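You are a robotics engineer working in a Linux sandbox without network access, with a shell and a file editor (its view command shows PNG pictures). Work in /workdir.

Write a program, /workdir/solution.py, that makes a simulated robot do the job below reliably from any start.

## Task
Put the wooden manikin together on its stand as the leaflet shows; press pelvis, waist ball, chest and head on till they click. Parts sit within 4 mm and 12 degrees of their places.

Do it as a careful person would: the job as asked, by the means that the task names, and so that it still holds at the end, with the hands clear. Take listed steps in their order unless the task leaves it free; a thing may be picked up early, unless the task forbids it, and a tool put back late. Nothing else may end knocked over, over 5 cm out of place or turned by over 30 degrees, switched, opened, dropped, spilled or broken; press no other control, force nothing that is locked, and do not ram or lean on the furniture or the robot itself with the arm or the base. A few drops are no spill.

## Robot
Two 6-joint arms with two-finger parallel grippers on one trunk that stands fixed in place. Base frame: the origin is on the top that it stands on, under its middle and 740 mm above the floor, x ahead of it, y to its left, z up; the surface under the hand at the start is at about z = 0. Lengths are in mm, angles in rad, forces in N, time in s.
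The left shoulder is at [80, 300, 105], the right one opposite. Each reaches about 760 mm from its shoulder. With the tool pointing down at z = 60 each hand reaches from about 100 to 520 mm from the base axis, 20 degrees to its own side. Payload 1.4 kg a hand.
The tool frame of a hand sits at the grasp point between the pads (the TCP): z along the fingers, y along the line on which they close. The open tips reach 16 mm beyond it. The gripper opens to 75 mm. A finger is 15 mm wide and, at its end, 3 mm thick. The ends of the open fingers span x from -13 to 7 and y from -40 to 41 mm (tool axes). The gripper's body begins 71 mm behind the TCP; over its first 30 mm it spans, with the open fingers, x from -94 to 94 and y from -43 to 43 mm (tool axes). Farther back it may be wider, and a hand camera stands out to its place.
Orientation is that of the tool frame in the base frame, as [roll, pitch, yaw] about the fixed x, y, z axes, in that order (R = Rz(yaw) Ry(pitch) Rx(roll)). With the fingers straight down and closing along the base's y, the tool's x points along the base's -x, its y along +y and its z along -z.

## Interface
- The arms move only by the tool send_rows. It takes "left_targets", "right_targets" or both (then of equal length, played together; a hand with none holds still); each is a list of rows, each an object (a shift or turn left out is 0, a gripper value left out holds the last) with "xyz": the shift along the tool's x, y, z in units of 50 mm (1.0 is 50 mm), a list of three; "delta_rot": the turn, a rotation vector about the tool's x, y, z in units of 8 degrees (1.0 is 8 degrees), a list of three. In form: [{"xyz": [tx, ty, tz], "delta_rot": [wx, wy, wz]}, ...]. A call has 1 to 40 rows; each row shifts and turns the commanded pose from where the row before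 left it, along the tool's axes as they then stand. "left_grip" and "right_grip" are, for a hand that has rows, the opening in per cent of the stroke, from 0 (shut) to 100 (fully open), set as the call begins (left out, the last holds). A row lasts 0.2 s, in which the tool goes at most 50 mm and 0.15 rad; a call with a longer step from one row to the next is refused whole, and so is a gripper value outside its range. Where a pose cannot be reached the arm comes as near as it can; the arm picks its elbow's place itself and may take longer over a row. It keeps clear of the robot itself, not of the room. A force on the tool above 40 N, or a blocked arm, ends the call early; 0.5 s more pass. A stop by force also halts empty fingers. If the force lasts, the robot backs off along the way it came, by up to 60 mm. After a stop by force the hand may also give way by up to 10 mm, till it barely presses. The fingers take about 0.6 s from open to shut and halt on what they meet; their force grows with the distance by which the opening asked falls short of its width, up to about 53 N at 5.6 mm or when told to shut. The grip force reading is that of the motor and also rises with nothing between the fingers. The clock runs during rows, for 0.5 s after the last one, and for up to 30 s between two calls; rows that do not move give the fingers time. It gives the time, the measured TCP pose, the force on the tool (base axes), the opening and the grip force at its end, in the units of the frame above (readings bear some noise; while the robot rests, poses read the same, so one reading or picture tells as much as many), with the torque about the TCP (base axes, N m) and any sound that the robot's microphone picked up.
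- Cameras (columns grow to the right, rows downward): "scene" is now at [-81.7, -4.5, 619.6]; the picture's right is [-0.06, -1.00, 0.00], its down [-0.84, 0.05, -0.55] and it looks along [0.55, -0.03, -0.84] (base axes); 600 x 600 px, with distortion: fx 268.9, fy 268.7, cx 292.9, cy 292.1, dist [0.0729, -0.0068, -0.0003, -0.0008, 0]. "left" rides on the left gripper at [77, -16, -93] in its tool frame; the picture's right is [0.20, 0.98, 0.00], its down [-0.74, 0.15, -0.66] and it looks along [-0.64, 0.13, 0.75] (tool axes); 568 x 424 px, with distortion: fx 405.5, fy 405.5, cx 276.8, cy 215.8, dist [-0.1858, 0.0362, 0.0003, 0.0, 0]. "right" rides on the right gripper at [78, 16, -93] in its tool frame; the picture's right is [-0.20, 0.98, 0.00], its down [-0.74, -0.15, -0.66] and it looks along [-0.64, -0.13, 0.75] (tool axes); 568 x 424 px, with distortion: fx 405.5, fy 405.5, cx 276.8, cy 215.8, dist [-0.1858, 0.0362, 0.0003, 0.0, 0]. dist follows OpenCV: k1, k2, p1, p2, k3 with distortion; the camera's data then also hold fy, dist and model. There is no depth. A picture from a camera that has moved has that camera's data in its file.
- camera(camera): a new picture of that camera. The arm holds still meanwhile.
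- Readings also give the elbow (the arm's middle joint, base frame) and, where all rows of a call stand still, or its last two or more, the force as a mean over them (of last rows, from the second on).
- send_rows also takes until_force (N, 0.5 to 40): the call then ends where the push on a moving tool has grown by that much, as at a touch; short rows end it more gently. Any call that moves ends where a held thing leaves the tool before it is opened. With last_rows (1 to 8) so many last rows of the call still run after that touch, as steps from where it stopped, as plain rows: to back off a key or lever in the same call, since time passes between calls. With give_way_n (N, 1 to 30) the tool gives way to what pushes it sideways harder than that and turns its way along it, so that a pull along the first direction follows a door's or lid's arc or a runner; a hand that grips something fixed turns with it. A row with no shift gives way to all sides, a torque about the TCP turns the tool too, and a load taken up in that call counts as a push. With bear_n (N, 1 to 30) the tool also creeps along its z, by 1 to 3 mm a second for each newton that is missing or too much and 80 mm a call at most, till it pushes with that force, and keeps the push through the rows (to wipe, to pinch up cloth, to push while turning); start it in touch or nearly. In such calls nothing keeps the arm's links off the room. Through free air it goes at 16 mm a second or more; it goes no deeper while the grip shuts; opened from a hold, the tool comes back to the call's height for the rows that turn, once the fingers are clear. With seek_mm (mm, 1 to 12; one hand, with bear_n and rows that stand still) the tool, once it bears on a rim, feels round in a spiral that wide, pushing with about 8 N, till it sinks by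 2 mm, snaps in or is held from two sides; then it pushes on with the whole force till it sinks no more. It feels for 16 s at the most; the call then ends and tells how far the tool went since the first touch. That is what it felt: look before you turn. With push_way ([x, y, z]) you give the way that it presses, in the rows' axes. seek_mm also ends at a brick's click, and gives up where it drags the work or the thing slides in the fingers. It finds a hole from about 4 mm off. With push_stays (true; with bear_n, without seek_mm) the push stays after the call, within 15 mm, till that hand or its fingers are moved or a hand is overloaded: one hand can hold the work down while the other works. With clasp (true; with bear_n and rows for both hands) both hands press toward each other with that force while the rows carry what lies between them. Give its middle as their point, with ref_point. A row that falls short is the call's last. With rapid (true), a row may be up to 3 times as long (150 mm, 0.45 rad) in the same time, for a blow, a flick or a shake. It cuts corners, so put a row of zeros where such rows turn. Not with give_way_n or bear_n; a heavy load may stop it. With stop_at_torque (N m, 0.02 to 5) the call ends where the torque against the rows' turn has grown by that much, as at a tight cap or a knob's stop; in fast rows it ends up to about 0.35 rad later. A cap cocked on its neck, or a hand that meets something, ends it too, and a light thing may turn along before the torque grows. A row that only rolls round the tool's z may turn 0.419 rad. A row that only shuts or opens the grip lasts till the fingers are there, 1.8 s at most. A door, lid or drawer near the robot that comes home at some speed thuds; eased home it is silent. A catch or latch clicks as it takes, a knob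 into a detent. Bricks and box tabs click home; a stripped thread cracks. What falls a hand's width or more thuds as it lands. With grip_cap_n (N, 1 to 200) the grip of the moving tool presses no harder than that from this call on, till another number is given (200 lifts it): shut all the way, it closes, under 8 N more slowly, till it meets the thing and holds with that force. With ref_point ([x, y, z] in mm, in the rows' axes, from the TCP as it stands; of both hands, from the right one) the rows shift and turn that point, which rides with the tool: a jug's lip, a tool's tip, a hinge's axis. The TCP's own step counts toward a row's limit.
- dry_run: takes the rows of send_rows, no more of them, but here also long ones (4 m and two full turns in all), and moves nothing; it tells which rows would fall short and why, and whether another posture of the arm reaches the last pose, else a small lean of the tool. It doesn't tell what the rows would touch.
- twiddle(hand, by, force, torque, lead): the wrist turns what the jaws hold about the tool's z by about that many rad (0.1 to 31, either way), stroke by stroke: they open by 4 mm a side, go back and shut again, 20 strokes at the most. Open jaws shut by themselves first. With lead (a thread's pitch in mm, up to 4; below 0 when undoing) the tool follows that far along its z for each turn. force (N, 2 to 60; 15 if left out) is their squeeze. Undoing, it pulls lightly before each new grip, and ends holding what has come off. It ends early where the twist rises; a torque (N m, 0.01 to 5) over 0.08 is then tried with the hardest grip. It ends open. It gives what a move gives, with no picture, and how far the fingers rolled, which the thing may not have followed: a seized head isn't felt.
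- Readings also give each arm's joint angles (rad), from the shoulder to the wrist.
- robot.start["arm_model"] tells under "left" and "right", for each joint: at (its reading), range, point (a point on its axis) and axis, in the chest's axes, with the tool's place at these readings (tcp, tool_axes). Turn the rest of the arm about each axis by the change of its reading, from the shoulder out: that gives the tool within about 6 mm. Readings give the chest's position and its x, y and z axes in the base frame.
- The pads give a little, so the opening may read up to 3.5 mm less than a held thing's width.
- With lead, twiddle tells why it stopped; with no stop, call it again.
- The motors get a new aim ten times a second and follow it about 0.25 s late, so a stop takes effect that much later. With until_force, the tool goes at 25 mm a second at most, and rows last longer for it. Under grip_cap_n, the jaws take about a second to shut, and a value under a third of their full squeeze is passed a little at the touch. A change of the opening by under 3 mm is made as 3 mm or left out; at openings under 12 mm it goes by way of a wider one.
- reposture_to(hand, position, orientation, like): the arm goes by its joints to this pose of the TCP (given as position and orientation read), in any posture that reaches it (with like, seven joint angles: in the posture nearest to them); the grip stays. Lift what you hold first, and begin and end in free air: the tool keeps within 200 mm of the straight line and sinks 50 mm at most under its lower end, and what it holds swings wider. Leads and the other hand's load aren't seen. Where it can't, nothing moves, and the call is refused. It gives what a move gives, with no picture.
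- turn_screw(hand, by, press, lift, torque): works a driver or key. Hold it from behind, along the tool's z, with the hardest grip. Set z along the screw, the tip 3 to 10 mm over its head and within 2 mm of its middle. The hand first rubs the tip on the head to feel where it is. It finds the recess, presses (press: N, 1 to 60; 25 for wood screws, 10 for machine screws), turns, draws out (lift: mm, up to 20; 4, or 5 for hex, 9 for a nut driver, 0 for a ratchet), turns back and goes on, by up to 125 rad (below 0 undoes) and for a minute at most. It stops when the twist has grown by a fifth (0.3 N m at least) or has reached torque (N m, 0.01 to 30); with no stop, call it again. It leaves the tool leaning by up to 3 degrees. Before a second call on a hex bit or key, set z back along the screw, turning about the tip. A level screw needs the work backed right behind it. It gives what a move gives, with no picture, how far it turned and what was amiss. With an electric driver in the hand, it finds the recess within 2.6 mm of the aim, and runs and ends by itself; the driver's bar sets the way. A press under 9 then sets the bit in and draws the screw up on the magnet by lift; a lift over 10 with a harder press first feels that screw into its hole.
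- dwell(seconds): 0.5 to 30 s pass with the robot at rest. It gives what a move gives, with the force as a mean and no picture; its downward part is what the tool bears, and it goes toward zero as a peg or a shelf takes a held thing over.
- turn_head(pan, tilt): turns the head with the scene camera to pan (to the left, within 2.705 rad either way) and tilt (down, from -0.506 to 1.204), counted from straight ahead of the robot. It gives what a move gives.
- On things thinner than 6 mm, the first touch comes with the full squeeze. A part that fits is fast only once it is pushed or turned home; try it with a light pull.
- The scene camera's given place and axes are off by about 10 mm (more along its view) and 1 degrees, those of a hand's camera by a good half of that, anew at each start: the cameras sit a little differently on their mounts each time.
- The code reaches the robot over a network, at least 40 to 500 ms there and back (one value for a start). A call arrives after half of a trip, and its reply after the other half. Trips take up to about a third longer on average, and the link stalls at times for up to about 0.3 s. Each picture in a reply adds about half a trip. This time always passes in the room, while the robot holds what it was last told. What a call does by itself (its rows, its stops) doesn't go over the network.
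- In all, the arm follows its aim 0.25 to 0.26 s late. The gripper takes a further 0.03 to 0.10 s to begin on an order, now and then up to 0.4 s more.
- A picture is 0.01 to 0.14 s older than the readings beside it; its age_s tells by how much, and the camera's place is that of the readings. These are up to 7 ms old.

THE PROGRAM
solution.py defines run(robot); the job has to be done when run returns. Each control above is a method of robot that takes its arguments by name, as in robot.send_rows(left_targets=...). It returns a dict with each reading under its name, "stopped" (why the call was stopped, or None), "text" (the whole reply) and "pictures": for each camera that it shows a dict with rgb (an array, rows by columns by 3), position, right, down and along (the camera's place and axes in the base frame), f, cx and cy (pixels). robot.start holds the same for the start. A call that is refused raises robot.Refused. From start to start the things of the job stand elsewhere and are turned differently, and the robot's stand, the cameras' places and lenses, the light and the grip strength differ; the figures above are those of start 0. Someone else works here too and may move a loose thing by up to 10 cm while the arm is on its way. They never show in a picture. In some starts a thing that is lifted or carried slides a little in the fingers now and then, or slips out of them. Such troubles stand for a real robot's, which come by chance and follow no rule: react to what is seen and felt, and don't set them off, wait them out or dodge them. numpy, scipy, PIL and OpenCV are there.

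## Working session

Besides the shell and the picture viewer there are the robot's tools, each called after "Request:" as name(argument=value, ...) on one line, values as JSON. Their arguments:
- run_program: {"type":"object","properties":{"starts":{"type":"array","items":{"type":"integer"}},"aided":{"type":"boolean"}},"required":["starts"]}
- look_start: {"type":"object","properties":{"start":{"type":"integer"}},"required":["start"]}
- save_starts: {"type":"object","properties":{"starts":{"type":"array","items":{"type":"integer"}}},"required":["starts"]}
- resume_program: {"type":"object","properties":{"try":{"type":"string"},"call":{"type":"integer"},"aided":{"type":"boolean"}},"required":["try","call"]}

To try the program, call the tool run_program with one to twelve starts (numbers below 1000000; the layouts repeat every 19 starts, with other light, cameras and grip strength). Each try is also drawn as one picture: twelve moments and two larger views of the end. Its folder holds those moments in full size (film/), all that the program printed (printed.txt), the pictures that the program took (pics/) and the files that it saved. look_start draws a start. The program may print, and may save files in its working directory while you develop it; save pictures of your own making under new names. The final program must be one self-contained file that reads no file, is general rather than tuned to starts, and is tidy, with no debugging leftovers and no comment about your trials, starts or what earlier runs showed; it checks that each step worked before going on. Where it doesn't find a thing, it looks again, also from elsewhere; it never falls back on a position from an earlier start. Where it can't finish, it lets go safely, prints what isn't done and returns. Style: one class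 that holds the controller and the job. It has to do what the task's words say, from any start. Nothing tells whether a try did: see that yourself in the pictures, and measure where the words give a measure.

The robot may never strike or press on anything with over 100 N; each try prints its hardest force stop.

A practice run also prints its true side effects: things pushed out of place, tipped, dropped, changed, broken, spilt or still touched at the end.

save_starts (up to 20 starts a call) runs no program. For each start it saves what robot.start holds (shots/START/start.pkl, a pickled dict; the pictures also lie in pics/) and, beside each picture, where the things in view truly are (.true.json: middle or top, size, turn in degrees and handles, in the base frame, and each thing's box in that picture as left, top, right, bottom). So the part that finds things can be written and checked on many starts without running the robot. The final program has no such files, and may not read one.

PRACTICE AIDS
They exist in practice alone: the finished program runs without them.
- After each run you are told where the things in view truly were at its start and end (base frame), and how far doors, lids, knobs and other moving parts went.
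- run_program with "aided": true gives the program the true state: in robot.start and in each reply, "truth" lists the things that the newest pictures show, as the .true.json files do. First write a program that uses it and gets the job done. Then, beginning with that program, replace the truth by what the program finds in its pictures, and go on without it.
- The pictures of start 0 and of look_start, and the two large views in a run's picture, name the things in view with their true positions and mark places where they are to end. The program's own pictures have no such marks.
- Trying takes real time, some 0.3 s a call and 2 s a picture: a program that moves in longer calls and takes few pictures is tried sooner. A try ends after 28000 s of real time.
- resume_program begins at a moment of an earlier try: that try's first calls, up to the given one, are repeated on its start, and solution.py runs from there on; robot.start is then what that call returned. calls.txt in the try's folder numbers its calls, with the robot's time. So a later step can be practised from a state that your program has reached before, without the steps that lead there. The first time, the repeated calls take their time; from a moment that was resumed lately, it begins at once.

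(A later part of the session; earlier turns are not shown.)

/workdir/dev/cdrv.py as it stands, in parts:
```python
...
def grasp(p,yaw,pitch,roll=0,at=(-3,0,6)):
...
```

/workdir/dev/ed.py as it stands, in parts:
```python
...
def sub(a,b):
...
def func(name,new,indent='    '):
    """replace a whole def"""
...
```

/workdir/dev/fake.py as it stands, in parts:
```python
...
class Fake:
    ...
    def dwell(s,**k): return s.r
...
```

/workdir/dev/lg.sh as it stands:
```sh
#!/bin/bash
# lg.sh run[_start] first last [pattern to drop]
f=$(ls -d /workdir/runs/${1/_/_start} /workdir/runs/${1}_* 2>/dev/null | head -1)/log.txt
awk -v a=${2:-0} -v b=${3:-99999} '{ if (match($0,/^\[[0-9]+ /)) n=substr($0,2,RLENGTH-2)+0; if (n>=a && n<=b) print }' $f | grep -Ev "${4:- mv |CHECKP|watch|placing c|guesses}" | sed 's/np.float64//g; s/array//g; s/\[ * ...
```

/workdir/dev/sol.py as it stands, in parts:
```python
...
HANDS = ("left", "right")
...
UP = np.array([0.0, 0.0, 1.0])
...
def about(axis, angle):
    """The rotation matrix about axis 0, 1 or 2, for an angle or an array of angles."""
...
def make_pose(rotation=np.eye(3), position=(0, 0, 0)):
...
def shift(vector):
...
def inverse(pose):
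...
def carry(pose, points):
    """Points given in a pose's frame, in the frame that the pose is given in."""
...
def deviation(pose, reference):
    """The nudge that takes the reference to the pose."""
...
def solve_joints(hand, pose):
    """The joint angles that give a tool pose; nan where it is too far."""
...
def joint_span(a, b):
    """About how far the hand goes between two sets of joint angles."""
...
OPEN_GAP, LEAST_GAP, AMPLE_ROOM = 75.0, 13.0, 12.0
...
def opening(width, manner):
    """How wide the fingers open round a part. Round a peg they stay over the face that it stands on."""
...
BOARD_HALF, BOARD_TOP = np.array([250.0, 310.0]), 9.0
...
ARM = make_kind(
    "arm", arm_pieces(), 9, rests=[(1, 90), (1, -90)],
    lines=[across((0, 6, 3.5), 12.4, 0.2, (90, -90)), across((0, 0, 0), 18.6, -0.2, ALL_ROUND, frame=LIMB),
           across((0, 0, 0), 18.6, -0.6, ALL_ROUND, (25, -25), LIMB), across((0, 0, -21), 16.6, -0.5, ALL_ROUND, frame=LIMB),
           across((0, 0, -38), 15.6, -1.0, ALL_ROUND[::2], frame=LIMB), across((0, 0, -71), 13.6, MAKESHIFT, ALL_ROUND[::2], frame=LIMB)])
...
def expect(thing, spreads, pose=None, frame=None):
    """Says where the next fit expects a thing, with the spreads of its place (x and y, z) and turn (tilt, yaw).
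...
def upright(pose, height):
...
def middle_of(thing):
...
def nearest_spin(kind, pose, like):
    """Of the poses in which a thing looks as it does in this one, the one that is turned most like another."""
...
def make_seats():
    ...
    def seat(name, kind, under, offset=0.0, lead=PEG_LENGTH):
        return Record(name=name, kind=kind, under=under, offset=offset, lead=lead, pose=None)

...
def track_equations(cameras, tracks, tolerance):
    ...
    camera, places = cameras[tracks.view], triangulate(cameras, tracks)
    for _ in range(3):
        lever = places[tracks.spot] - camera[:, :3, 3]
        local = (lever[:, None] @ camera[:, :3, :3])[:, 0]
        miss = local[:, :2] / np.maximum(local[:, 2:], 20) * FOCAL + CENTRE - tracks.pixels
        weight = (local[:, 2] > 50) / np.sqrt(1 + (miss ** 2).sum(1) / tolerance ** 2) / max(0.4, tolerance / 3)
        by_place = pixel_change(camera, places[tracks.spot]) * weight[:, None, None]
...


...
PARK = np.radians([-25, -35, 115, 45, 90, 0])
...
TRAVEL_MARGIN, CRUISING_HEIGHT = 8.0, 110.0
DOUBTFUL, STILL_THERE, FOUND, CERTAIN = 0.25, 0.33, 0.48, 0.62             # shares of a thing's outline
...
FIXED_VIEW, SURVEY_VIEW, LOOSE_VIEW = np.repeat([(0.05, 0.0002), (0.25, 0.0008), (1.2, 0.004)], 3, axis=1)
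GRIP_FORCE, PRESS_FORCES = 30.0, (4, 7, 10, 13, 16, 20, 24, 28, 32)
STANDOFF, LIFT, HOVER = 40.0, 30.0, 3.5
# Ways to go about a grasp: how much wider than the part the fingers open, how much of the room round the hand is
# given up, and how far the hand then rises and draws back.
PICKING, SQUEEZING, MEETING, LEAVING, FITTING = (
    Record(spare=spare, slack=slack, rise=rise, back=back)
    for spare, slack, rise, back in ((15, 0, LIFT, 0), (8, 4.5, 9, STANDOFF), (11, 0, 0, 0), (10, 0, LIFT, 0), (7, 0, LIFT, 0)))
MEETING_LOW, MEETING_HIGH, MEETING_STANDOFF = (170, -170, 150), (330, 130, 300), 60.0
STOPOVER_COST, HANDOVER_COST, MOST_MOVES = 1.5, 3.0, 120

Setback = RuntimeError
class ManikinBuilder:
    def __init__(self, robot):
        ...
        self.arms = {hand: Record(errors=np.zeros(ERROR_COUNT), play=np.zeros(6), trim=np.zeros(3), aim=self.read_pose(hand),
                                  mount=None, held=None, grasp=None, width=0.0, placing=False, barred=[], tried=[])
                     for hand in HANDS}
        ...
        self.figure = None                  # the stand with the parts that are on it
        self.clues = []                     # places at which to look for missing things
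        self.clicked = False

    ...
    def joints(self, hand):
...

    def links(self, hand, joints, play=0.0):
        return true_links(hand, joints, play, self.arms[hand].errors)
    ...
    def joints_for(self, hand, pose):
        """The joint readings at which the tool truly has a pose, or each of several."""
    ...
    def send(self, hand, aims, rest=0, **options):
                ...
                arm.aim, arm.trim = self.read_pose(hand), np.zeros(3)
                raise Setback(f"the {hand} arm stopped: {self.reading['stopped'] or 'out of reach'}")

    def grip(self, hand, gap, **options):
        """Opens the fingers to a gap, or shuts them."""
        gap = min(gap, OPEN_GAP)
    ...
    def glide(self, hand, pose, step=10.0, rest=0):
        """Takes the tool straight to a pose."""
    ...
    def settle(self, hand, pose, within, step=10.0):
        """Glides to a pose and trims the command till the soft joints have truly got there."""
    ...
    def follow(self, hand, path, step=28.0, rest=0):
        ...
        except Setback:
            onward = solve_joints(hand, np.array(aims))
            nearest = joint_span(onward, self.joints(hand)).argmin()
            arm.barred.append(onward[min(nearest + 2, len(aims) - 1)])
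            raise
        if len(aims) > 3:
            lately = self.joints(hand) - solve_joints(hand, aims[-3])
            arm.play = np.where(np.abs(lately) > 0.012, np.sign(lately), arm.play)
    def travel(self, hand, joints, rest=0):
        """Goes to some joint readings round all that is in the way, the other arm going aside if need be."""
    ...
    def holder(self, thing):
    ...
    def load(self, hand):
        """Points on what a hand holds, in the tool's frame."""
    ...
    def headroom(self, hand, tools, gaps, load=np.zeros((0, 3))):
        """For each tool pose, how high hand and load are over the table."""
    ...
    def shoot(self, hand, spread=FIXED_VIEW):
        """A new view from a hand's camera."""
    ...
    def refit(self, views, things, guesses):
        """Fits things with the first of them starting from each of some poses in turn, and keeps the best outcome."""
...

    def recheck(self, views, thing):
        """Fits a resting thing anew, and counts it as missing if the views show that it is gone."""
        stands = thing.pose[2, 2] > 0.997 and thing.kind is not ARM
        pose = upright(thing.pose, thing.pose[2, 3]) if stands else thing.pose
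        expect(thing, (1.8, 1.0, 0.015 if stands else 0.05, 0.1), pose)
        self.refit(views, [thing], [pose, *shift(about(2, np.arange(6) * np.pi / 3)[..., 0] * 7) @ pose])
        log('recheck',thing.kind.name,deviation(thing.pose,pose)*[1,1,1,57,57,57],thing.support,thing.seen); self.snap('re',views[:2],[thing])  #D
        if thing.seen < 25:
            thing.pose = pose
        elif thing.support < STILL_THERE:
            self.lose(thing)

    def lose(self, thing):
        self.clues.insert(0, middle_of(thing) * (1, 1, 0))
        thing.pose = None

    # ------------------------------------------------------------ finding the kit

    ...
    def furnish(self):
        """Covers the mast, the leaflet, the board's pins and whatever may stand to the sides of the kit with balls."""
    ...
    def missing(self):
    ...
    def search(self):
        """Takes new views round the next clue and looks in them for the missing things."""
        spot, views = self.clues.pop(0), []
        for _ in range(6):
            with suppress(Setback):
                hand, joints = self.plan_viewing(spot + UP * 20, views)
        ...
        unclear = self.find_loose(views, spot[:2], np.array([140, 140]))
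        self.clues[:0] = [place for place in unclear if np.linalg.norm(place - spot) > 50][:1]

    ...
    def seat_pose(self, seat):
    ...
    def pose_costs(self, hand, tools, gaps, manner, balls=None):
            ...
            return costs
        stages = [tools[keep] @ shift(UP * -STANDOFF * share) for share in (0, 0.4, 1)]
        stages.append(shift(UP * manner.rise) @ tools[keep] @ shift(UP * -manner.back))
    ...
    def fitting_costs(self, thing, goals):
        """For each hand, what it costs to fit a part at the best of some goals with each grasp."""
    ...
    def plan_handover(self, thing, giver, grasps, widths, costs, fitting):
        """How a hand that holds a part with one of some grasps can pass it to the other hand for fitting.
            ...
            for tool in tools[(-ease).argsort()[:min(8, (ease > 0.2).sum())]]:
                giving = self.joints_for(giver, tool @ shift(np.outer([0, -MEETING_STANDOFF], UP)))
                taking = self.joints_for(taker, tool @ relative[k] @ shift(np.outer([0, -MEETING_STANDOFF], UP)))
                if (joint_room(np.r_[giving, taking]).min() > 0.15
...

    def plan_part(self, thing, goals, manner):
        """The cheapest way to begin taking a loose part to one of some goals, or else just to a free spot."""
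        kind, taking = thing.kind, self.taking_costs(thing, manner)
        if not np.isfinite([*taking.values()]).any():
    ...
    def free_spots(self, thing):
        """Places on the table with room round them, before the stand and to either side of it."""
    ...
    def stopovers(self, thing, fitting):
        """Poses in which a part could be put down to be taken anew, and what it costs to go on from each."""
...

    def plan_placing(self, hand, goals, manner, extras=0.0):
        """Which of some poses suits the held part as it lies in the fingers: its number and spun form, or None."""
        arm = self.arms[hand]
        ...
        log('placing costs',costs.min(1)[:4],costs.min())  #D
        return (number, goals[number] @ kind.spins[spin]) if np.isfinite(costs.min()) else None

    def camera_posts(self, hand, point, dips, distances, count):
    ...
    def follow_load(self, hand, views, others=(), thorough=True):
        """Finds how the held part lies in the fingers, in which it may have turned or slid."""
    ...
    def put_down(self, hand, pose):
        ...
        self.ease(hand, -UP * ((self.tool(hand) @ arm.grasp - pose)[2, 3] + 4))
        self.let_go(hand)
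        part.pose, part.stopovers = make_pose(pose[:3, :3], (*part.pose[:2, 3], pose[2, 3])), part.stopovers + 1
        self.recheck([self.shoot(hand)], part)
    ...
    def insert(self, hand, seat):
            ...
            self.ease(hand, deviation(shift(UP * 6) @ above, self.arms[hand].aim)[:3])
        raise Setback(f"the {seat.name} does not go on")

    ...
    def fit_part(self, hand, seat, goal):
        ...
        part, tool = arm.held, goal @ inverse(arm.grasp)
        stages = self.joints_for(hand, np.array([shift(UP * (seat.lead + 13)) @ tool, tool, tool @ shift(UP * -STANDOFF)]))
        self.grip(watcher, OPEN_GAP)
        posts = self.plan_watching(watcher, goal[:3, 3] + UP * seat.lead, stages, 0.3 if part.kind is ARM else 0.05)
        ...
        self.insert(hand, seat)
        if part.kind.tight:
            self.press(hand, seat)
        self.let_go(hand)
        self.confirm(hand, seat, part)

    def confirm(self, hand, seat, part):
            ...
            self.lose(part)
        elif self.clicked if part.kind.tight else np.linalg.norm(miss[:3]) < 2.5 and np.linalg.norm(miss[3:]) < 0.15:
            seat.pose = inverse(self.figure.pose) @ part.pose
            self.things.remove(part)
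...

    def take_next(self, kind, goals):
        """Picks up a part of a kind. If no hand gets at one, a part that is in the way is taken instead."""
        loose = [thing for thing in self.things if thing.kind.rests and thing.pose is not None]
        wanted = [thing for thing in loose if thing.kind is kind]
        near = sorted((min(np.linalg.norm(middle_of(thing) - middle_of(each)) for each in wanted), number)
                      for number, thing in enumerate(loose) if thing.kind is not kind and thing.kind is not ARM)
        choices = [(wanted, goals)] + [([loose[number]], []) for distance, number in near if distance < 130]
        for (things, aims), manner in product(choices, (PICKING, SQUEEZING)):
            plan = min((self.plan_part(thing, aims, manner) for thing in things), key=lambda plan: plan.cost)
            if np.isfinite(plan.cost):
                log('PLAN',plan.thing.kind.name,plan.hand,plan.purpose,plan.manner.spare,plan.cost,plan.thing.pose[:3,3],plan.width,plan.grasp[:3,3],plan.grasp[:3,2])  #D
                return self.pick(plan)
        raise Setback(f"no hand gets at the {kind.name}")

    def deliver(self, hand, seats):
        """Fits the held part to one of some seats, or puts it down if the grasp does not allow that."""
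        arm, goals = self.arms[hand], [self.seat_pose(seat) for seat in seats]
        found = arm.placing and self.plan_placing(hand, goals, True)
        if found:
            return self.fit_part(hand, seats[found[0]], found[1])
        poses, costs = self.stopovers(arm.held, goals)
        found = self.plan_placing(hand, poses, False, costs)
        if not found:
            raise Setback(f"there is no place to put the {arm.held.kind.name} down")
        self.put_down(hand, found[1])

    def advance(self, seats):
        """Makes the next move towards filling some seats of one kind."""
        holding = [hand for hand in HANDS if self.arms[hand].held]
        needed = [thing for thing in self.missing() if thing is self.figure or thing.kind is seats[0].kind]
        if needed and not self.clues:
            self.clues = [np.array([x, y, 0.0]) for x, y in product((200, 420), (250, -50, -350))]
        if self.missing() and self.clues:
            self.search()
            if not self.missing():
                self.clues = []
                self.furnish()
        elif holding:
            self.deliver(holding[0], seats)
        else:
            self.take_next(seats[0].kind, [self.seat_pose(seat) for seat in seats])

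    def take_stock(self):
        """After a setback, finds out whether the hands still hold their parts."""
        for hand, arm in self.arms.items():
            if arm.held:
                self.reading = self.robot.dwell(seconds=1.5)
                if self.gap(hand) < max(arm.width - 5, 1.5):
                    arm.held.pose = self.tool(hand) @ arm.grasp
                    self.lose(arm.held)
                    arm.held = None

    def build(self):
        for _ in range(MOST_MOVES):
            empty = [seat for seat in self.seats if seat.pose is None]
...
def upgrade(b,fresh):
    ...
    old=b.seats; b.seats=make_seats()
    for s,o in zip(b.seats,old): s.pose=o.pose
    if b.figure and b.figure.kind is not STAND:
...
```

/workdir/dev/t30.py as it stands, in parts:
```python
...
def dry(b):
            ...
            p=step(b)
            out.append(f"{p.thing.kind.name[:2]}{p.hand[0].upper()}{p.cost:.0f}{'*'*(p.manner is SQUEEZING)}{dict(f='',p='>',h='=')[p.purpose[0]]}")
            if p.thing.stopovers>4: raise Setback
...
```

```bash
cd /workdir/dev; cp -r src ../tmp/src_bak5; cat > /tmp/e1.py <<'EOF'
from ed import *
sub('''STANDOFF, LIFT, HOVER = 40.0, 30.0, 3.5
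# Ways to go about a grasp: how much wider than the part the fingers open, how much of the room round the hand is
# given up, and how far the hand then rises and draws back.
PICKING, SQUEEZING, MEETING, LEAVING, FITTING = (
    Record(spare=spare, slack=slack, rise=rise, back=back)
    for spare, slack, rise, back in ((15, 0, LIFT, 0), (8, 4.5, 9, STANDOFF), (11, 0, 0, 0), (10, 0, LIFT, 0), (7, 0, LIFT, 0)))
MEETING_LOW, MEETING_HIGH, MEETING_STANDOFF = (170, -170, 150), (330, 130, 300), 60.0
STOPOVER_COST, HANDOVER_COST, MOST_MOVES = 1.5, 3.0, 120
''','''LIFT, HOVER = 30.0, 3.5
# Ways to go about a grasp: how much wider than the part the fingers open, how much of the room round the hand is
# given up, from how far the hand comes straight on, and how far it rises and draws back with the part.
PICKING = Record(spare=15, slack=0, standoff=40, rise=LIFT, back=0)
SQUEEZING = Record(spare=8, slack=4.5, standoff=40, rise=9, back=40)
PRISING = Record(spare=8, slack=4.5, standoff=40, rise=20, back=0)
MEETING = Record(spare=11, slack=0, standoff=60, rise=0, back=0)
LEAVING = Record(spare=10, slack=0, standoff=40, rise=LIFT, back=0)
FITTING = Record(spare=7, slack=0, standoff=40, rise=LIFT, back=0)
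MEETING_LOW, MEETING_HIGH = (170, -170, 150), (330, 130, 300)
STOPOVER_COST, HANDOVER_COST = 1.5, 3.0
MOST_MOVES, MOST_SETBACKS = 150, 12
''')
sub('width=0.0, placing=False, barred','width=0.0, purpose=None, barred')
sub('''        self.clues = []                     # places at which to look for missing things
''','''        self.clues, self.searched = [], []  # places at which to look for missing things, and those looked at
''')
sub('''                raise Setback(f"the {hand} arm stopped: {self.reading['stopped'] or 'out of reach'}")
''','''                raise Setback(f"the {hand} arm stopped: {self.reading['stopped'] or 'out of reach'}")
            if self.has_lost_hold(hand):
                raise Setback(f"the {arm.held.kind.name} has left the fingers")
''')
sub('''    def links(self, hand, joints, play=0.0):''','''    def has_lost_hold(self, hand):
        arm = self.arms[hand]
        return arm.held is not None and self.gap(hand) < max(arm.width - 5, 1.5)

    def links(self, hand, joints, play=0.0):''')
sub('''            onward = solve_joints(hand, np.array(aims))
            nearest = joint_span(onward, self.joints(hand)).argmin()
            arm.barred.append(onward[min(nearest + 2, len(aims) - 1)])
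            raise
''','''            onward = solve_joints(hand, np.array(aims))
            nearest = joint_span(onward, self.joints(hand)).argmin()
            if "left the tool" not in self.reading["text"] and not self.has_lost_hold(hand):
                arm.barred.append(onward[min(nearest + 2, len(aims) - 1)])
            raise
''')
sub('''shift(UP * -STANDOFF * share) for share in (0, 0.4, 1)]''','''shift(UP * -manner.standoff * share) for share in (0, 0.4, 1)]''')
sub('''self.joints_for(giver, tool @ shift(np.outer([0, -MEETING_STANDOFF], UP)))''','''self.joints_for(giver, tool @ shift(np.outer([0, -MEETING.standoff], UP)))''')
sub('''tool @ relative[k] @ shift(np.outer([0, -MEETING_STANDOFF], UP)))''','''tool @ relative[k] @ shift(np.outer([0, -MEETING.standoff], UP)))''')

func('recheck','''
    def recheck(self, views, thing):
        """Fits a thing anew. A loose one counts as missing if the views show that it is gone."""
        loose = not self.holder(thing)
        stands = loose and thing.pose[2, 2] > 0.997 and thing.kind is not ARM
        pose = upright(thing.pose, thing.pose[2, 3]) if stands else thing.pose
        expect(thing, (1.8, 1.0 if loose else 1.8, 0.015 if stands else 0.05, 0.1), pose)
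        self.refit(views, [thing], [pose, *shift(about(2, np.arange(6) * np.pi / 3)[..., 0] * 7) @ pose])
        log('recheck',thing.kind.name,deviation(thing.pose,pose)*[1,1,1,57,57,57],thing.support,thing.seen); self.snap('re',views[:2],[thing])  #D
        if thing.seen < 25 or thing.support < STILL_THERE and not loose:
            thing.pose = pose
        elif thing.support < STILL_THERE:
            self.lose(thing)
''')
func('lose','''
    def lose(self, thing):
        self.clues.insert(0, middle_of(thing) * (1, 1, 0))
        thing.pose, self.searched = None, []
''')
sub('''        spot, views = self.clues.pop(0), []
''','''        spot, views = self.clues.pop(0), []
        self.searched.append(spot[:2])
''')
sub('''[place for place in unclear if np.linalg.norm(place - spot) > 50][:1]''','''[place for place in unclear if cdist([place[:2]], self.searched).min() > 50][:1]''')

func('pick','''
    def close_on(self, plan):
        """Looks at a thing from close by and shuts the fingers on it. Gives False if it is not where the plan has it."""
        hand, thing, arm = plan.hand, plan.thing, self.arms[plan.hand]
        planned, gap = thing.pose, opening(plan.width, plan.manner)
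        standoff = shift(UP * -plan.manner.standoff)
        arm.tried.append(self.joints_for(hand, planned @ plan.grasp))
        self.grip(hand, gap)
        self.travel(hand, self.joints_for(hand, planned @ plan.grasp @ standoff), rest=3)
        self.recheck([self.shoot(hand)], thing)
        if thing.pose is None or np.linalg.norm(deviation(thing.pose, planned)[:3]) > 5:
            return False
        thing.pose = nearest_spin(thing.kind, thing.pose, planned)
        self.glide(hand, thing.pose @ plan.grasp @ shift(UP * -plan.manner.standoff / 2))
        self.settle(hand, thing.pose @ plan.grasp, 1.6, step=6)
        self.look_closely(plan)
        tool = thing.pose @ plan.grasp
        self.grip(hand, 0, grip_cap_n=GRIP_FORCE)
        if not max(plan.width - 4.5, 1.5) < self.gap(hand) < plan.width + 3:
            self.grip(hand, max(gap, LEAST_GAP))
            self.glide(hand, tool @ standoff)
            if not self.holder(thing):
                self.lose(thing)
            raise Setback(f"the fingers missed the {thing.kind.name}")
        arm.held, arm.width, arm.purpose = thing, self.gap(hand), plan.purpose
        arm.grasp = inverse(self.tool(hand)) @ thing.pose
        arm.grasp[1, 3] = inverse(plan.grasp)[1, 3]
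        return True

    def look_closely(self, plan):
        """Sees the thing between the open fingers, and shifts the hand if they are not round the right place."""
        hand, thing, before = plan.hand, plan.thing, plan.thing.pose
        view = self.shoot(hand)
        self.refit([view], [expect(thing, (1.0, 1.0, 0.03, 0.05), before)], [before])
        thing.pose = nearest_spin(thing.kind, thing.pose, before) if thing.support > FOUND else before
        log('  close',thing.support,thing.seen,deviation(thing.pose,before)*[1,1,1,57,57,57],deviation(thing.pose@plan.grasp,self.tool(hand))[:3]); self.snap('close',[view],[thing],carry(self.tool(hand),UP*0),40)  #D
        if np.linalg.norm(deviation(thing.pose @ plan.grasp, before @ plan.grasp)[:3]) > 1.5:
            self.settle(hand, thing.pose @ plan.grasp, 1.6, step=6)

    def pick(self, plan):
        """Takes a loose part up and sees how it lies in the fingers. One that is not as expected is put back."""
        hand, part = plan.hand, plan.thing
        if not self.close_on(plan):
            return
        tool = part.pose @ plan.grasp
        self.glide(hand, shift(UP * plan.manner.rise) @ tool, step=6, rest=2)
        if plan.manner.back:
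            self.glide(hand, shift(UP * plan.manner.rise) @ tool @ shift(UP * -plan.manner.back), step=6, rest=2)
        self.follow_load(hand, [self.shoot(hand)])
        if part.seen > 40 and part.support < DOUBTFUL:
            self.arms[hand].purpose = "put down"

    def hand_over(self, plan):
        """Holds a part out to the other hand, and lets go once that has it."""
        giver, taker = plan.hand, plan.then.hand
        self.travel(giver, plan.joints, rest=2)
        self.follow_load(giver, [self.shoot(giver)])
        plan.thing.pose = self.tool(giver) @ self.arms[giver].grasp
        if self.close_on(plan.then):
            self.let_go(giver, MEETING)
            self.follow_load(taker, [self.shoot(taker), self.shoot(giver, LOOSE_VIEW)])
''')
func('let_go','''
    def let_go(self, hand, manner):
        """Takes the push off, opens the fingers and draws the hand back."""
        arm, tool = self.arms[hand], self.tool(hand)
        part, arm.trim = arm.held, UP * arm.trim[2].clip(0, 4)
        self.glide(hand, tool, step=6)
        part.pose, arm.held = self.tool(hand) @ arm.grasp, None
        self.grip(hand, max(opening(self.gap(hand) + 1.5, manner), LEAST_GAP))
        self.glide(hand, shift(UP * 4) @ tool @ shift(UP * -manner.standoff), step=7, rest=2)
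''')
sub('''        self.let_go(hand)
        part.pose, part.stopovers''','''        self.let_go(hand, LEAVING)
        part.pose, part.stopovers''')
sub('''tool @ shift(UP * -STANDOFF)]))
        self.grip(watcher''','''tool @ shift(UP * -FITTING.standoff)]))
        self.grip(watcher''')
sub('''        if part.kind.tight:
            self.press(hand, seat)
        self.let_go(hand)
''','''        for _ in range(3):
            if part.kind.tight and not self.clicked:
                self.press(hand, seat)
        self.let_go(hand, FITTING)
''')
sub('''        raise Setback(f"the {seat.name} does not go on")''','''        self.arms[hand].purpose = "put down"
        raise Setback(f"the {seat.name} does not go on")''')
sub('''        elif self.clicked if part.kind.tight else np.linalg.norm(miss[:3]) < 2.5 and np.linalg.norm(miss[3:]) < 0.15:
            seat.pose =''','''        elif self.clicked or np.linalg.norm(miss[:3]) < 2.5 + part.kind.tight and np.linalg.norm(miss[3:]) < 0.15:
            seat.fast = self.clicked or not part.kind.tight
            seat.pose =''')
sub('lead=lead, pose=None)','lead=lead, pose=None, fast=False)')

func('take_next','''
    def take_next(self, kind, goals):
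        """Picks up a part of a kind. If no hand gets at one, a part that is in the way is taken instead."""
        loose = [thing for thing in self.things if thing.kind.rests and thing.pose is not None]
        wanted = [thing for thing in loose if thing.kind is kind]
        near = sorted((min(np.linalg.norm(middle_of(thing) - middle_of(each)) for each in wanted), number)
                      for number, thing in enumerate(loose) if thing.kind is not kind and thing.kind is not ARM)
        choices = [(wanted, goals)] + [([loose[number]], []) for distance, number in near if distance < 130]
        for (things, aims), tight in product(choices, (False, True)):
            plan = min((self.plan_part(thing, aims, tight) for thing in things), key=lambda plan: plan.cost)
            if np.isfinite(plan.cost):
                log('PLAN',plan.thing.kind.name,plan.hand,plan.purpose,plan.manner.spare,plan.cost,plan.thing.pose[:3,3],plan.width,plan.grasp[:3,3],plan.grasp[:3,2])  #D
                return self.pick(plan)
        raise Setback(f"no hand gets at the {kind.name}")
''')
sub('''    def plan_part(self, thing, goals, manner):
        """The cheapest way to begin taking a loose part to one of some goals, or else just to a free spot."""
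''','''    def plan_part(self, thing, goals, tight):
        """The cheapest way to begin taking a loose part to one of some goals, or else just to a free spot."""
        on_table = carry(thing.pose, thing.kind.points)[:, 2].min() < BOARD_TOP + 8 and thing.kind is not ARM
        manner = (SQUEEZING if on_table else PRISING) if tight else PICKING
''')
func('deliver','''
    def deliver(self, hand, seats):
        """Fits the held part to one of some seats. If the grasp does not allow that, it is passed on or put down."""
        arm, part = self.arms[hand], self.arms[hand].held
        goals = [self.seat_pose(seat) for seat in seats if seat.kind is part.kind]
        found = arm.purpose == "fit" and self.plan_placing(hand, goals, FITTING)
        if found:
            return self.fit_part(hand, seats[found.number], found.pose)
        fitting = self.fitting_costs(part, goals) if goals else None
        poses, costs = self.stopovers(part, fitting)
        found = self.plan_placing(hand, poses, LEAVING, costs + STOPOVER_COST + 2 * part.stopovers)
        if goals and (arm.purpose != "put down" or not found):
            plan = self.plan_handover(part, hand, inverse(arm.grasp)[None], [self.gap(hand) + 1.5], np.zeros(1), fitting)
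            log('handover',plan.cost,'put down',found and found.cost)  #D
            if plan.cost < (found.cost if found else np.inf):
                return self.hand_over(plan)
        found = found or self.plan_placing(hand, self.last_resorts(hand), LEAVING)
        if not found:
            raise Setback(f"there is no place to put the {part.kind.name} down")
        self.put_down(hand, found.pose)
''')
sub('''its number and spun form, or None."""''','''its number, spun form and cost, or None."""''')
sub('''        return (number, goals[number] @ kind.spins[spin]) if np.isfinite(costs.min()) else None
''','''        return Record(number=number, pose=goals[number] @ kind.spins[spin], cost=costs.min()) if np.isfinite(costs.min()) else None
''')
sub('''    def plan_placing(self, hand,''','''    def last_resorts(self, hand):
        """Poses just over free spots that the held part gets into with the fingers pointing down."""
        arm = self.arms[hand]
        spots = self.free_spots(arm.held)[:, None] + UP * CRUISING_HEIGHT
        tools = make_pose(about(2, np.arange(12) * np.pi / 6) @ about(1, np.pi), spots).reshape(-1, 4, 4)
        tools[:, 2, 3] -= self.headroom(hand, tools, self.gap(hand), self.load(hand)) - 2
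        return tools @ arm.grasp

    def plan_placing(self, hand,''')
func('advance','''
    def advance(self, seats):
        """Makes the next move towards filling some seats of one kind."""
        holding = [hand for hand in HANDS if self.arms[hand].held]
        needed = [thing for thing in self.missing() if thing is self.figure or thing.kind is seats[0].kind]
        if len(holding) > 1:
            self.let_go(min(holding, key=lambda hand: self.arms[hand].purpose == "fit"), MEETING)
        elif self.missing() and self.clues:
            self.search()
            if not self.missing():
                self.clues = []
                self.furnish()
        elif needed:
            self.clues = [np.array([x, y, 0.0]) for x, y in product((200, 420), (250, -50, -350))]
            raise Setback(f"the {needed[0].kind.name} is not to be seen")
        elif holding:
            self.deliver(holding[0], seats)
        else:
            self.take_next(seats[0].kind, [self.seat_pose(seat) for seat in seats])
''')
func('take_stock','''
    def take_stock(self):
        """After a setback, finds out whether the hands still hold their parts."""
        for hand, arm in self.arms.items():
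            if arm.held:
                self.reading = self.robot.dwell(seconds=1.5)
                if self.has_lost_hold(hand):
                    part, arm.held = arm.held, None
                    if not self.holder(part):
                        part.pose = self.tool(hand) @ arm.grasp
                        self.lose(part)
''')
func('build','''
    def finish(self):
        """Puts down what is still held, takes the hands away and tells how far the job has got."""
        for hand, arm in self.arms.items():
            with suppress(Setback, self.robot.Refused):
                if arm.held:
                    arm.purpose = "put down"
                    self.deliver(hand, [])
            with suppress(Setback, self.robot.Refused):
                self.travel(hand, PARK)
        undone = [seat.name + (" is not on" if seat.pose is None else " has not clicked") for seat in self.seats if not seat.fast]
        print("Not done: the " + ", the ".join(undone) + "." if undone else "The manikin is put together.")

    def build(self):
        setbacks = []
        for _ in range(MOST_MOVES):
            empty = [seat for seat in self.seats if seat.pose is None]
            if not empty or setbacks.count(len(empty)) >= MOST_SETBACKS:
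                break
            self.checkpoint()  #D
            try:
                if self.figure is None:
                    self.look_round()
                else:
                    self.advance([seat for seat in empty if seat.kind is empty[0].kind])
            except (Setback, self.robot.Refused) as setback:
                print("Setback:", setback)
                log('SETBACK',setback); self.count_setback()  #D
                setbacks.append(len(empty))
                self.take_stock()
        self.finish()
''')
EOF
PYTHONPATH=. python3 /tmp/e1.py; grep -n "STANDOFF\|PICK_SPARE\|PLACE_SPARE\|\.placing" src/*.py; sed -i "s/for s,o in zip(b.seats,old): s.pose=o.pose/for s,o in zip(b.seats,old): s.pose=o.pose; s.fast=o.pose is not None/" devhooks.py; sed -i "s/p.manner is SQUEEZING/p.manner.slack>0/" t30.py; python3 build.py main; python3 -m pyflakes sol.py 2>/dev/null | head
```

```text
(no output)
```

```bash
cd /workdir/dev; cat > /tmp/e1.py <<'EOF'
from ed import *
sub('''        plan.thing.pose = self.tool(giver) @ self.arms[giver].grasp
        if self.close_on(plan.then):
''','''        plan.thing.pose = self.tool(giver) @ self.arms[giver].grasp
        slid = deviation(plan.thing.pose @ plan.then.grasp, self.tool(giver) @ inverse(plan.grasp) @ plan.then.grasp)
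        if np.linalg.norm(slid * (1, 1, 1, 25, 25, 25)) < 3 and self.close_on(plan.then):
''')
EOF
PYTHONPATH=. python3 /tmp/e1.py; python3 build.py main; grep -E "CHECKP|PLAN" ../runs/027_start14/log.txt | cut -c1-60 | tail -22; ls ../runs/027_start14/ | grep ck_ | tr '\n' ' '
```

```text
[1055 2357s] CHECKPOINT 1055 2677.6
[1055 2357s] PLAN pelvis right 2.14 [392.07  61.96   7.08] [
[1064 2371s] CHECKPOINT 1064 2696.6
[1094 2460s] CHECKPOINT 1094 2746.5
[1094 2461s] PLAN waist ball right 1.78 [ 403.83 -184.72    
[1104 2475s] CHECKPOINT 1104 2764.8
[1131 2548s] CHECKPOINT 1131 2807.4
[1131 2550s] PLAN chest right 7.39 [428.92 -29.37  24.19] [1
[1141 2568s] CHECKPOINT 1141 2830.1
[1151 2596s] CHECKPOINT 1151 2856.1
[1151 2596s] PLAN chest left 0.42 [146.79 -10.62  16.31] [33
[1161 2611s] CHECKPOINT 1161 2877.6
[1164 2621s] CHECKPOINT 1164 2886.9
[1176 2648s] CHECKPOINT 1176 2920.3
[1176 2648s] PLAN chest right 1.1 [253.88  35.47  30.38] [33
[1187 2663s] CHECKPOINT 1187 2940.9
[1218 2758s] CHECKPOINT 1218 2996.3
[1218 2758s] PLAN arm left 3.46 [436.2  184.42 144.58] [340.
[1226 2774s] CHECKPOINT 1226 3014.6
[1247 2816s] CHECKPOINT 1247 3046.2
[1247 2817s] CHECKPOINT 1247 3046.2
[1247 2817s] CHECKPOINT 1247 3046.2
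ck_0000.pkl ck_0056.pkl ck_0064.pkl ck_0074.pkl ck_0082.pkl ck_0136.pkl ck_0145.pkl ck_0154.pkl ck_0156.pkl ck_0164.pkl ck_0184.pkl ck_0196.pkl ck_0209.pkl ck_0221.pkl ck_0234.pkl ck_0246.pkl ck_0260.pkl ck_0273.pkl ck_0285.pkl ck_0297.pkl ck_0310.pkl ck_0322.pkl ck_0335.pkl ck_0348.pkl ck_0362.pkl ck_0375.pkl ck_0387.pkl ck_0399.pkl ck_0411.pkl ck_0423.pkl ck_0436.pkl ck_0449.pkl ck_0463.pkl ck_0475.pkl ck_0488.pkl ck_0500.pkl ck_0512.pkl ck_0526.pkl ck_0540.pkl ck_0553.pkl ck_0565.pkl ck_0577.pkl ck_0589.pkl ck_0601.pkl ck_0613.pkl ck_0626.pkl ck_0639.pkl ck_0652.pkl ck_0666.pkl ck_0679.pkl ck_0692.pkl ck_0705.pkl ck_0717.pkl ck_0730.pkl ck_0743.pkl ck_0756.pkl ck_0768.pkl ck_0783.pkl ck_0794.pkl ck_0808.pkl ck_0820.pkl ck_0832.pkl ck_0844.pkl ck_0846.pkl ck_0847.pkl ck_0857.pkl ck_0883.pkl ck_0893.pkl ck_0915.pkl ck_0925.pkl ck_0986.pkl ck_0997.pkl ck_1024.pkl ck_1034.pkl ck_1055.pkl ck_1064.pkl ck_1094.pkl ck_1104.pkl ck_1131.pkl ck_1141.pkl ck_1151.pkl ck_1161.pkl ck_1164.pkl ck_1176.pkl ck_1187.pkl ck_1218.pkl ck_1226.pkl ck_1247.pkl 
```

Request:
run_program(starts=[11,12,2,18])

```text
start 11: the program ran to its end; ended at 1063 s after 547 calls; force stops 0; side effects: none; picture: runs/031_start11/film.png
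truly, at the start (base frame, mm): manikin foot middle [489.0, 158.0, 25.0], turned 80.0 degrees; manikin shin middle [146.0, -127.0, 35.0], turned 143.0 degrees; manikin thigh middle [404.0, -273.0, 46.0], turned 173.0 degrees; manikin foot middle [313.0, 136.0, 25.0], turned -54.0 degrees; manikin shin middle [401.0, -46.0, 44.0], turned 115.0 degrees; manikin thigh middle [153.0, 19.0, 37.0], turned 124.0 degrees; manikin arm middle [425.0, 111.0, 88.0], turned 90.0 degrees; manikin arm middle [425.0, -381.0, 88.0], turned -90.0 degrees; manikin pelvis middle [333.0, -295.0, 30.0], turned -48.0 degrees; manikin waist ball middle [163.0, -237.0, 17.0], turned -33.0 degrees; manikin chest middle [459.0, -128.0, 27.0], turned 36.0 degrees; manikin head middle [308.0, -392.0, 22.0], turned -86.0 degrees; folded orange t-shirt middle [335.0, 332.0, 31.0], turned -89.0 degrees; folded orange t-shirt middle [343.0, 337.0, 10.0], turned -91.0 degrees; manikin stand middle [335.0, -140.0, 94.0], turned -90.0 degrees; manikin kit board middle [460.0, -140.0, 72.0], turned -90.0 degrees
truly, at the end (base frame, mm): manikin shin middle [340.0, -161.0, 82.0], turned 117.0 degrees; manikin thigh middle [340.0, -161.0, 142.0], turned -111.0 degrees; manikin shin middle [338.0, -124.0, 82.0], turned 20.0 degrees; manikin thigh middle [338.0, -124.0, 142.0], turned 63.0 degrees; manikin arm middle [425.0, 111.0, 88.0], turned 90.0 degrees; manikin arm middle [425.0, -381.0, 88.0], turned -90.0 degrees; manikin pelvis middle [338.0, -142.0, 188.0], turned -87.0 degrees; manikin waist ball middle [338.0, -142.0, 214.0], turned 4.0 degrees; manikin chest middle [146.0, -197.0, 18.0], turned -4.0 degrees; manikin stand middle [338.0, -142.0, 94.0], turned -87.0 degrees; folded orange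 t-shirt middle [335.0, 332.0, 31.0], turned -89.0 degrees; folded orange t-shirt middle [343.0, 337.0, 10.0], turned -91.0 degrees; corner rest middle [365.0, 561.0, 6.0], turned -90.0 degrees; brass corner middle [402.0, 563.0, 14.0], turned -90.0 degrees; manikin kit board middle [460.0, -140.0, 72.0], turned -90.0 degrees; brass corner middle [482.0, 563.0, 14.0], turned -90.0 degrees
Setback: the pelvis does not go on
Setback: the right arm stopped: stopped in row 6 (right hand): the arm was blocked (forearm on something outside); the commanded pose is now the measured one
Setback: the left arm finds no clear way
Setback: the left arm finds no clear way
Setback: the left arm finds no clear way
Setback: the left arm finds no clear way
Setback: the fingers missed the chest
  try: b.build()
         ~~~~~~~^^
  File "solution.py", line 2034, in build
    log('SETBACK',setback); self.count_setback()  #D
                            ~~~~~~~~~~~~~~~~~~^^
  File "solution.py", line 2137, in _count
    if _LOG['n']>_LOG.get('most',6): raise Exception('too many setbacks')
                                     ^^^^^^^^^^^^^^^^^^^^^^^^^^^^^^^^^^^^
Exception: too many setbacks

start 12: the program ran to its end; ended at 1711 s after 840 calls; force stops 1, the hardest at 40 N; side effects: none; picture: runs/031_start12/film.png
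truly, at the start (base frame, mm): manikin foot middle [484.0, 250.0, 25.0], turned 89.0 degrees; manikin shin middle [371.0, 185.0, 44.0], turned 42.0 degrees; manikin thigh middle [110.0, 130.0, 37.0], turned -11.0 degrees; manikin foot middle [455.0, 51.0, 25.0], turned -110.0 degrees; manikin shin middle [247.0, 177.0, 44.0], turned 10.0 degrees; manikin thigh middle [275.0, 66.0, 46.0], turned 129.0 degrees; manikin arm middle [425.0, 211.0, 88.0], turned 90.0 degrees; manikin arm middle [425.0, -281.0, 88.0], turned -90.0 degrees; manikin pelvis middle [201.0, -51.0, 28.0], turned -32.0 degrees; manikin waist ball middle [238.0, -169.0, 26.0], turned 144.0 degrees; manikin chest middle [403.0, -206.0, 27.0], turned -21.0 degrees; manikin head middle [262.0, -285.0, 22.0], turned 158.0 degrees; folded orange t-shirt middle [335.0, 432.0, 31.0], turned -89.0 degrees; folded orange t-shirt middle [343.0, 437.0, 10.0], turned -91.0 degrees; blue towel middle [329.0, -541.0, 27.0], its own corners [[376.0, -579.0, 7.0], [429.0, -474.0, 9.0], [271.0, -449.0, 7.0], [244.0, -633.0, 50.0]], 24% lying open; manikin stand middle [335.0, -40.0, 94.0], turned -90.0 degrees
truly, at the end (base frame, mm): manikin foot middle [324.0, -59.0, 43.0], turned -92.0 degrees; manikin shin middle [335.0, -21.0, 82.0], turned -80.0 degrees; manikin thigh middle [335.0, -21.0, 142.0], turned -83.0 degrees; manikin foot middle [324.0, -21.0, 43.0], turned -90.0 degrees; manikin shin middle [335.0, -59.0, 82.0], turned 41.0 degrees; manikin thigh middle [335.0, -59.0, 142.0], turned 164.0 degrees; manikin arm middle [336.0, -3.0, 215.0], turned 89.0 degrees; manikin arm middle [425.0, -281.0, 88.0], turned -90.0 degrees; manikin pelvis middle [335.0, -40.0, 188.0], turned 87.0 degrees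; manikin waist ball middle [335.0, -40.0, 214.0], turned 120.0 degrees; manikin chest middle [335.0, -40.0, 251.0], turned -91.0 degrees; manikin head middle [262.0, -285.0, 22.0], turned 158.0 degrees; manikin kit board middle [460.0, -40.0, 72.0], turned -90.0 degrees; manikin leaflet middle [607.0, -40.0, 142.0], turned -90.0 degrees; manikin stand middle [335.0, -40.0, 94.0], turned -90.0 degrees; blue towel middle [329.0, -541.0, 27.0], its own corners [[376.0, -579.0, 7.0], [429.0, -474.0, 9.0], [271.0, -449.0, 7.0], [244.0, -633.0, 50.0]], 24% lying open
Setback: the right arm stopped: out of reach
Setback: the pelvis does not go on
Setback: the right arm stopped: stopped in row 3 (right hand): the held thing left the tool; the commanded pose is now the measured one
Setback: the arm is not to be seen
Setback: the arm is not to be seen
Setback: the arm is not to be seen
Setback: the arm is not to be seen
  try: b.build()
         ~~~~~~~^^
  File "solution.py", line 2034, in build
    log('SETBACK',setback); self.count_setback()  #D
                            ~~~~~~~~~~~~~~~~~~^^
  File "solution.py", line 2137, in _count
    if _LOG['n']>_LOG.get('most',6): raise Exception('too many setbacks')
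                                     ^^^^^^^^^^^^^^^^^^^^^^^^^^^^^^^^^^^^
Exception: too many setbacks

start 2: the program ran to its end; ended at 2148 s after 746 calls; force stops 0; side effects: none; picture: runs/031_start2/film.png
truly, at the start (base frame, mm): manikin foot middle [263.0, 306.0, 25.0], turned 36.0 degrees; manikin shin middle [194.0, -77.0, 44.0], turned -109.0 degrees; manikin thigh middle [98.0, 47.0, 37.0], turned -147.0 degrees; manikin foot middle [411.0, 57.0, 25.0], turned -29.0 degrees; manikin shin middle [178.0, 53.0, 44.0], turned 174.0 degrees; manikin thigh middle [204.0, 167.0, 46.0], turned 156.0 degrees; manikin arm middle [375.0, 261.0, 88.0], turned 90.0 degrees; manikin arm middle [375.0, -231.0, 88.0], turned -90.0 degrees; manikin pelvis middle [287.0, -107.0, 30.0], turned -72.0 degrees; manikin waist ball middle [146.0, -149.0, 17.0], turned -18.0 degrees; manikin chest middle [256.0, -250.0, 27.0], turned -43.0 degrees; manikin head middle [135.0, -271.0, 13.0], turned -149.0 degrees; folded orange t-shirt middle [285.0, 482.0, 31.0], turned -89.0 degrees; folded orange t-shirt middle [293.0, 487.0, 10.0], turned -91.0 degrees; white tray middle [320.0, -490.0, 13.0], turned -90.0 degrees; blue towel middle [279.0, -491.0, 27.0], its own corners [[326.0, -529.0, 7.0], [379.0, -424.0, 9.0], [221.0, -399.0, 7.0], [194.0, -583.0, 50.0]], 24% lying open
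truly, at the end (base frame, mm): manikin foot middle [275.0, -10.0, 43.0], turned -90.0 degrees; manikin shin middle [285.0, -9.0, 82.0], turned -38.0 degrees; manikin thigh middle [98.0, 47.0, 37.0], turned -147.0 degrees; manikin foot middle [275.0, 28.0, 43.0], turned -90.0 degrees; manikin shin middle [285.0, 28.0, 82.0], turned 140.0 degrees; manikin thigh middle [204.0, 167.0, 46.0], turned 156.0 degrees; manikin arm middle [375.0, -231.0, 88.0], turned -90.0 degrees; manikin pelvis middle [287.0, -107.0, 30.0], turned -72.0 degrees; manikin waist ball middle [146.0, -149.0, 17.0], turned -18.0 degrees; manikin chest middle [256.0, -250.0, 27.0], turned -43.0 degrees; manikin head middle [135.0, -271.0, 13.0], turned -149.0 degrees; orange painting t-shirt middle [571.0, -480.0, 35.0], its own corners (two of the hem, then the upper outer ends) [[652.0, -485.0, 2.0], [576.0, -503.0, 1.0], [555.0, -382.0, 1.0], [632.0, -553.0, 3.0]], the middle of its top edge [479.0, -427.0, 2.0], 17% lying open; manikin leaflet middle [558.0, 12.0, 142.0], turned -90.0 degrees; manikin kit board middle [410.0, 10.0, 72.0], turned -90.0 degrees; white tray middle [320.0, -490.0, 13.0], turned -90.0 degrees; blue towel middle [279.0, -491.0, 27.0], its own corners [[326.0, -529.0, 7.0], [379.0, -424.0, 9.0], [221.0, -399.0, 7.0], [194.0, -583.0, 50.0]], 24% lying open
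Setback: the shin is not to be seen
Setback: the shin is not to be seen
Setback: the shin is not to be seen
Setback: the shin is not to be seen
Setback: the shin is not to be seen
Setback: the shin is not to be seen
Setback: the shin is not to be seen
  try: b.build()
         ~~~~~~~^^
  File "solution.py", line 2034, in build
    log('SETBACK',setback); self.count_setback()  #D
                            ~~~~~~~~~~~~~~~~~~^^
  File "solution.py", line 2137, in _count
    if _LOG['n']>_LOG.get('most',6): raise Exception('too many setbacks')
                                     ^^^^^^^^^^^^^^^^^^^^^^^^^^^^^^^^^^^^
Exception: too many setbacks

start 18: the program ran to its end; ended at 1364 s after 624 calls; force stops 0; side effects: mk base tipped; mk chest is still touched; picture: runs/031_start18/film.png
truly, at the start (base frame, mm): manikin foot middle [474.0, 198.0, 10.0], turned -78.0 degrees; manikin shin middle [212.0, -205.0, 44.0], turned -123.0 degrees; manikin thigh middle [111.0, -147.0, 37.0], turned -97.0 degrees; manikin foot middle [216.0, 163.0, 25.0], turned 61.0 degrees; manikin shin middle [276.0, -46.0, 44.0], turned -102.0 degrees; manikin thigh middle [144.0, -70.0, 37.0], turned -114.0 degrees; manikin arm middle [425.0, 111.0, 88.0], turned 90.0 degrees; manikin arm middle [425.0, -381.0, 88.0], turned -90.0 degrees; manikin pelvis middle [386.0, -269.0, 30.0], turned 38.0 degrees; manikin waist ball middle [328.0, 30.0, 26.0], turned -116.0 degrees; manikin chest middle [193.0, -297.0, 23.0], turned -10.0 degrees; manikin head middle [468.0, -109.0, 22.0], turned 71.0 degrees; folded orange t-shirt middle [335.0, 332.0, 31.0], turned -89.0 degrees; folded orange t-shirt middle [343.0, 337.0, 10.0], turned -91.0 degrees; manikin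 stand middle [335.0, -140.0, 94.0], turned -90.0 degrees; manikin kit board middle [460.0, -140.0, 72.0], turned -90.0 degrees
truly, at the end (base frame, mm): manikin foot middle [289.0, -111.0, 85.0], turned 75.0 degrees; manikin shin middle [252.0, -123.0, 73.0], turned 88.0 degrees; manikin thigh middle [197.0, -112.0, 29.0], turned 43.0 degrees; manikin foot middle [293.0, -93.0, 52.0], turned 75.0 degrees; manikin shin middle [256.0, -106.0, 39.0], turned -78.0 degrees; manikin thigh middle [193.0, -128.0, 63.0], turned 89.0 degrees; manikin arm middle [126.0, -165.0, 18.0], turned -84.0 degrees; manikin arm middle [348.0, -287.0, 88.0], turned -101.0 degrees; manikin pelvis middle [150.0, -124.0, 39.0], turned -105.0 degrees; manikin waist ball middle [124.0, -126.0, 35.0], turned 95.0 degrees; manikin chest middle [88.0, -129.0, 29.0], turned 98.0 degrees; manikin head middle [440.0, -27.0, 22.0], turned 61.0 degrees; folded orange t-shirt middle [347.0, 376.0, 31.0], turned -91.0 degrees; manikin stand middle [242.0, -116.0, 55.0], turned 77.0 degrees; folded orange t-shirt middle [356.0, 379.0, 10.0], turned -94.0 degrees; brass corner middle [322.0, 563.0, 14.0], turned -90.0 degrees
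Setback: the left arm stopped: out of reach
Setback: the right arm stopped: out of reach
Setback: the left arm finds no clear way
Setback: the right arm stopped: stopped in row 14 (right hand): the held thing left the tool; the commanded pose is now the measured one
Setback: the arm is not to be seen
Setback: the left arm finds no clear way
Setback: the right arm stopped: out of reach
  try: b.build()
         ~~~~~~~^^
  File "solution.py", line 2034, in build
    log('SETBACK',setback); self.count_setback()  #D
                            ~~~~~~~~~~~~~~~~~~^^
  File "solution.py", line 2137, in _count
    if _LOG['n']>_LOG.get('most',6): raise Exception('too many setbacks')
                                     ^^^^^^^^^^^^^^^^^^^^^^^^^^^^^^^^^^^^
Exception: too many setbacks
```

```bash
cd /workdir/dev; grep -E "PLAN|SETBACK|LEFT|handover" ../runs/031_start2/log.txt | tr -s ' ' | cut -c1-140 | head -14; n=$(grep "LEFT" ../runs/031_start2/log.txt | tail -1 | sed 's/^\[\([0-9]*\).*/\1/'); ./lg.sh 031_2 $((n-14)) $((n+16))
```

```text
[56 157s] PLAN foot left fit 15 6.31 [244.19 317.27 9.47] 4.4 [-0. 0. 37.] [ 0. -0. -1.]
[85 231s] LEFT right foot [-0.06 -0.23 0.31 -0.28 0.47 0.7 ] 0.63 113 False
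[85 234s] PLAN foot right fit 15 8.36 [401.41 67.24 9.42] 45.2 [-10.8 0.84 19.96] [-0. -0.1 -0.99]
[130 377s] LEFT left foot [ 0.27 1.4 -2.04 -0.5 0.29 -0.82] 0.55 49 False
[130 386s] PLAN shin right fit 15 0.46 [178.87 -74.41 8.75] 20.8 [-0.74 -0.33 35.59] [ 0.74 0.33 -0.59]
[158 450s] LEFT right shin [ 0.02 0.05 -0.22 0.27 -0.49 0. ] 0.6 184 False
[158 454s] PLAN shin left fit 15 0.75 [163.67 55.97 8.89] 20.8 [-2.71 3.01 37.94] [ 0.54 -0.6 -0.59]
[191 541s] LEFT left shin [-0.5 -1.69 2.13 0.42 0.02 -0. ] 0.6 214 False
[191 543s] PLAN shin left fit 15 0.37 [271.37 31.68 47.13] 20.8 [-0.1 0.91 35.41] [ 0.1 -0.91 -0.41]
[223 623s] LEFT left shin [-1.3 -1.2 2.12 0.85 -0.92 0. ] 0.59 212 False
[223 626s] PLAN shin left fit 15 0.45 [271.28 32.01 46.67] 20.8 [ 0.28 0.87 35.41] [-0.28 -0.87 -0.41]
[256 707s] LEFT left shin [-0.44 -1.96 2.06 0.55 -0.07 -0. ] 0.68 214 False
[256 711s] PLAN shin left fit 15 1.24 [271.88 31.33 47.03] 20.8 [ 2.02 3.5 37.94] [-0.4 -0.7 -0.59]
[290 805s] LEFT left shin [-0.56 -2.2 2.03 0.49 -0.24 0. ] 0.5 219 False
[276 755s] down [0.64 -0.03 12.96] 0
[277 758s] down [0.51 -0.15 10.16] 0
[278 761s] down [-0.06 -0.56 7.07] 0
[279 767s] down [0.55 -1.13 2.14] 0
[280 771s] down [0.5 -1.87 2.04] 1
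[281 776s] down [-0.22 -2.49 1.74] 2
[282 783s] down [-0.01 -2.69 1.46] 3
[283 791s] down [0.26 -3.74 1.2 ] 4
[285 794s] in hand [-0.68 1.74 0.01 2.87 0.98 -0.89] 0.42 166 ((0.58), 555, ([-0.3, 0.4, -0.7, -0. , -0. , -0. ]))
[285 794s] seated [-0.29 -2.37 2. ]
[290 805s] LEFT left shin [-0.56 -2.2 2.03 0.49 -0.24 0. ] 0.5 219 False
[290 808s] PLAN shin left fit 15 1.58 [270.94 31.48 47.07] 20.8 [-0.08 0.74 35.67] [0.08 -0.74 -0.67]
[293 814s] recheck shin [-0.27 -0.59 0.05 0.22 -0.15 0.08] 0.32 121
[305 842s] search [270.57 30.76 0. ] 6
[305 843s] blob [274.57 28.76] 2.75 shin 0.22 132
[305 843s] SETBACK the shin is not to be seen
```

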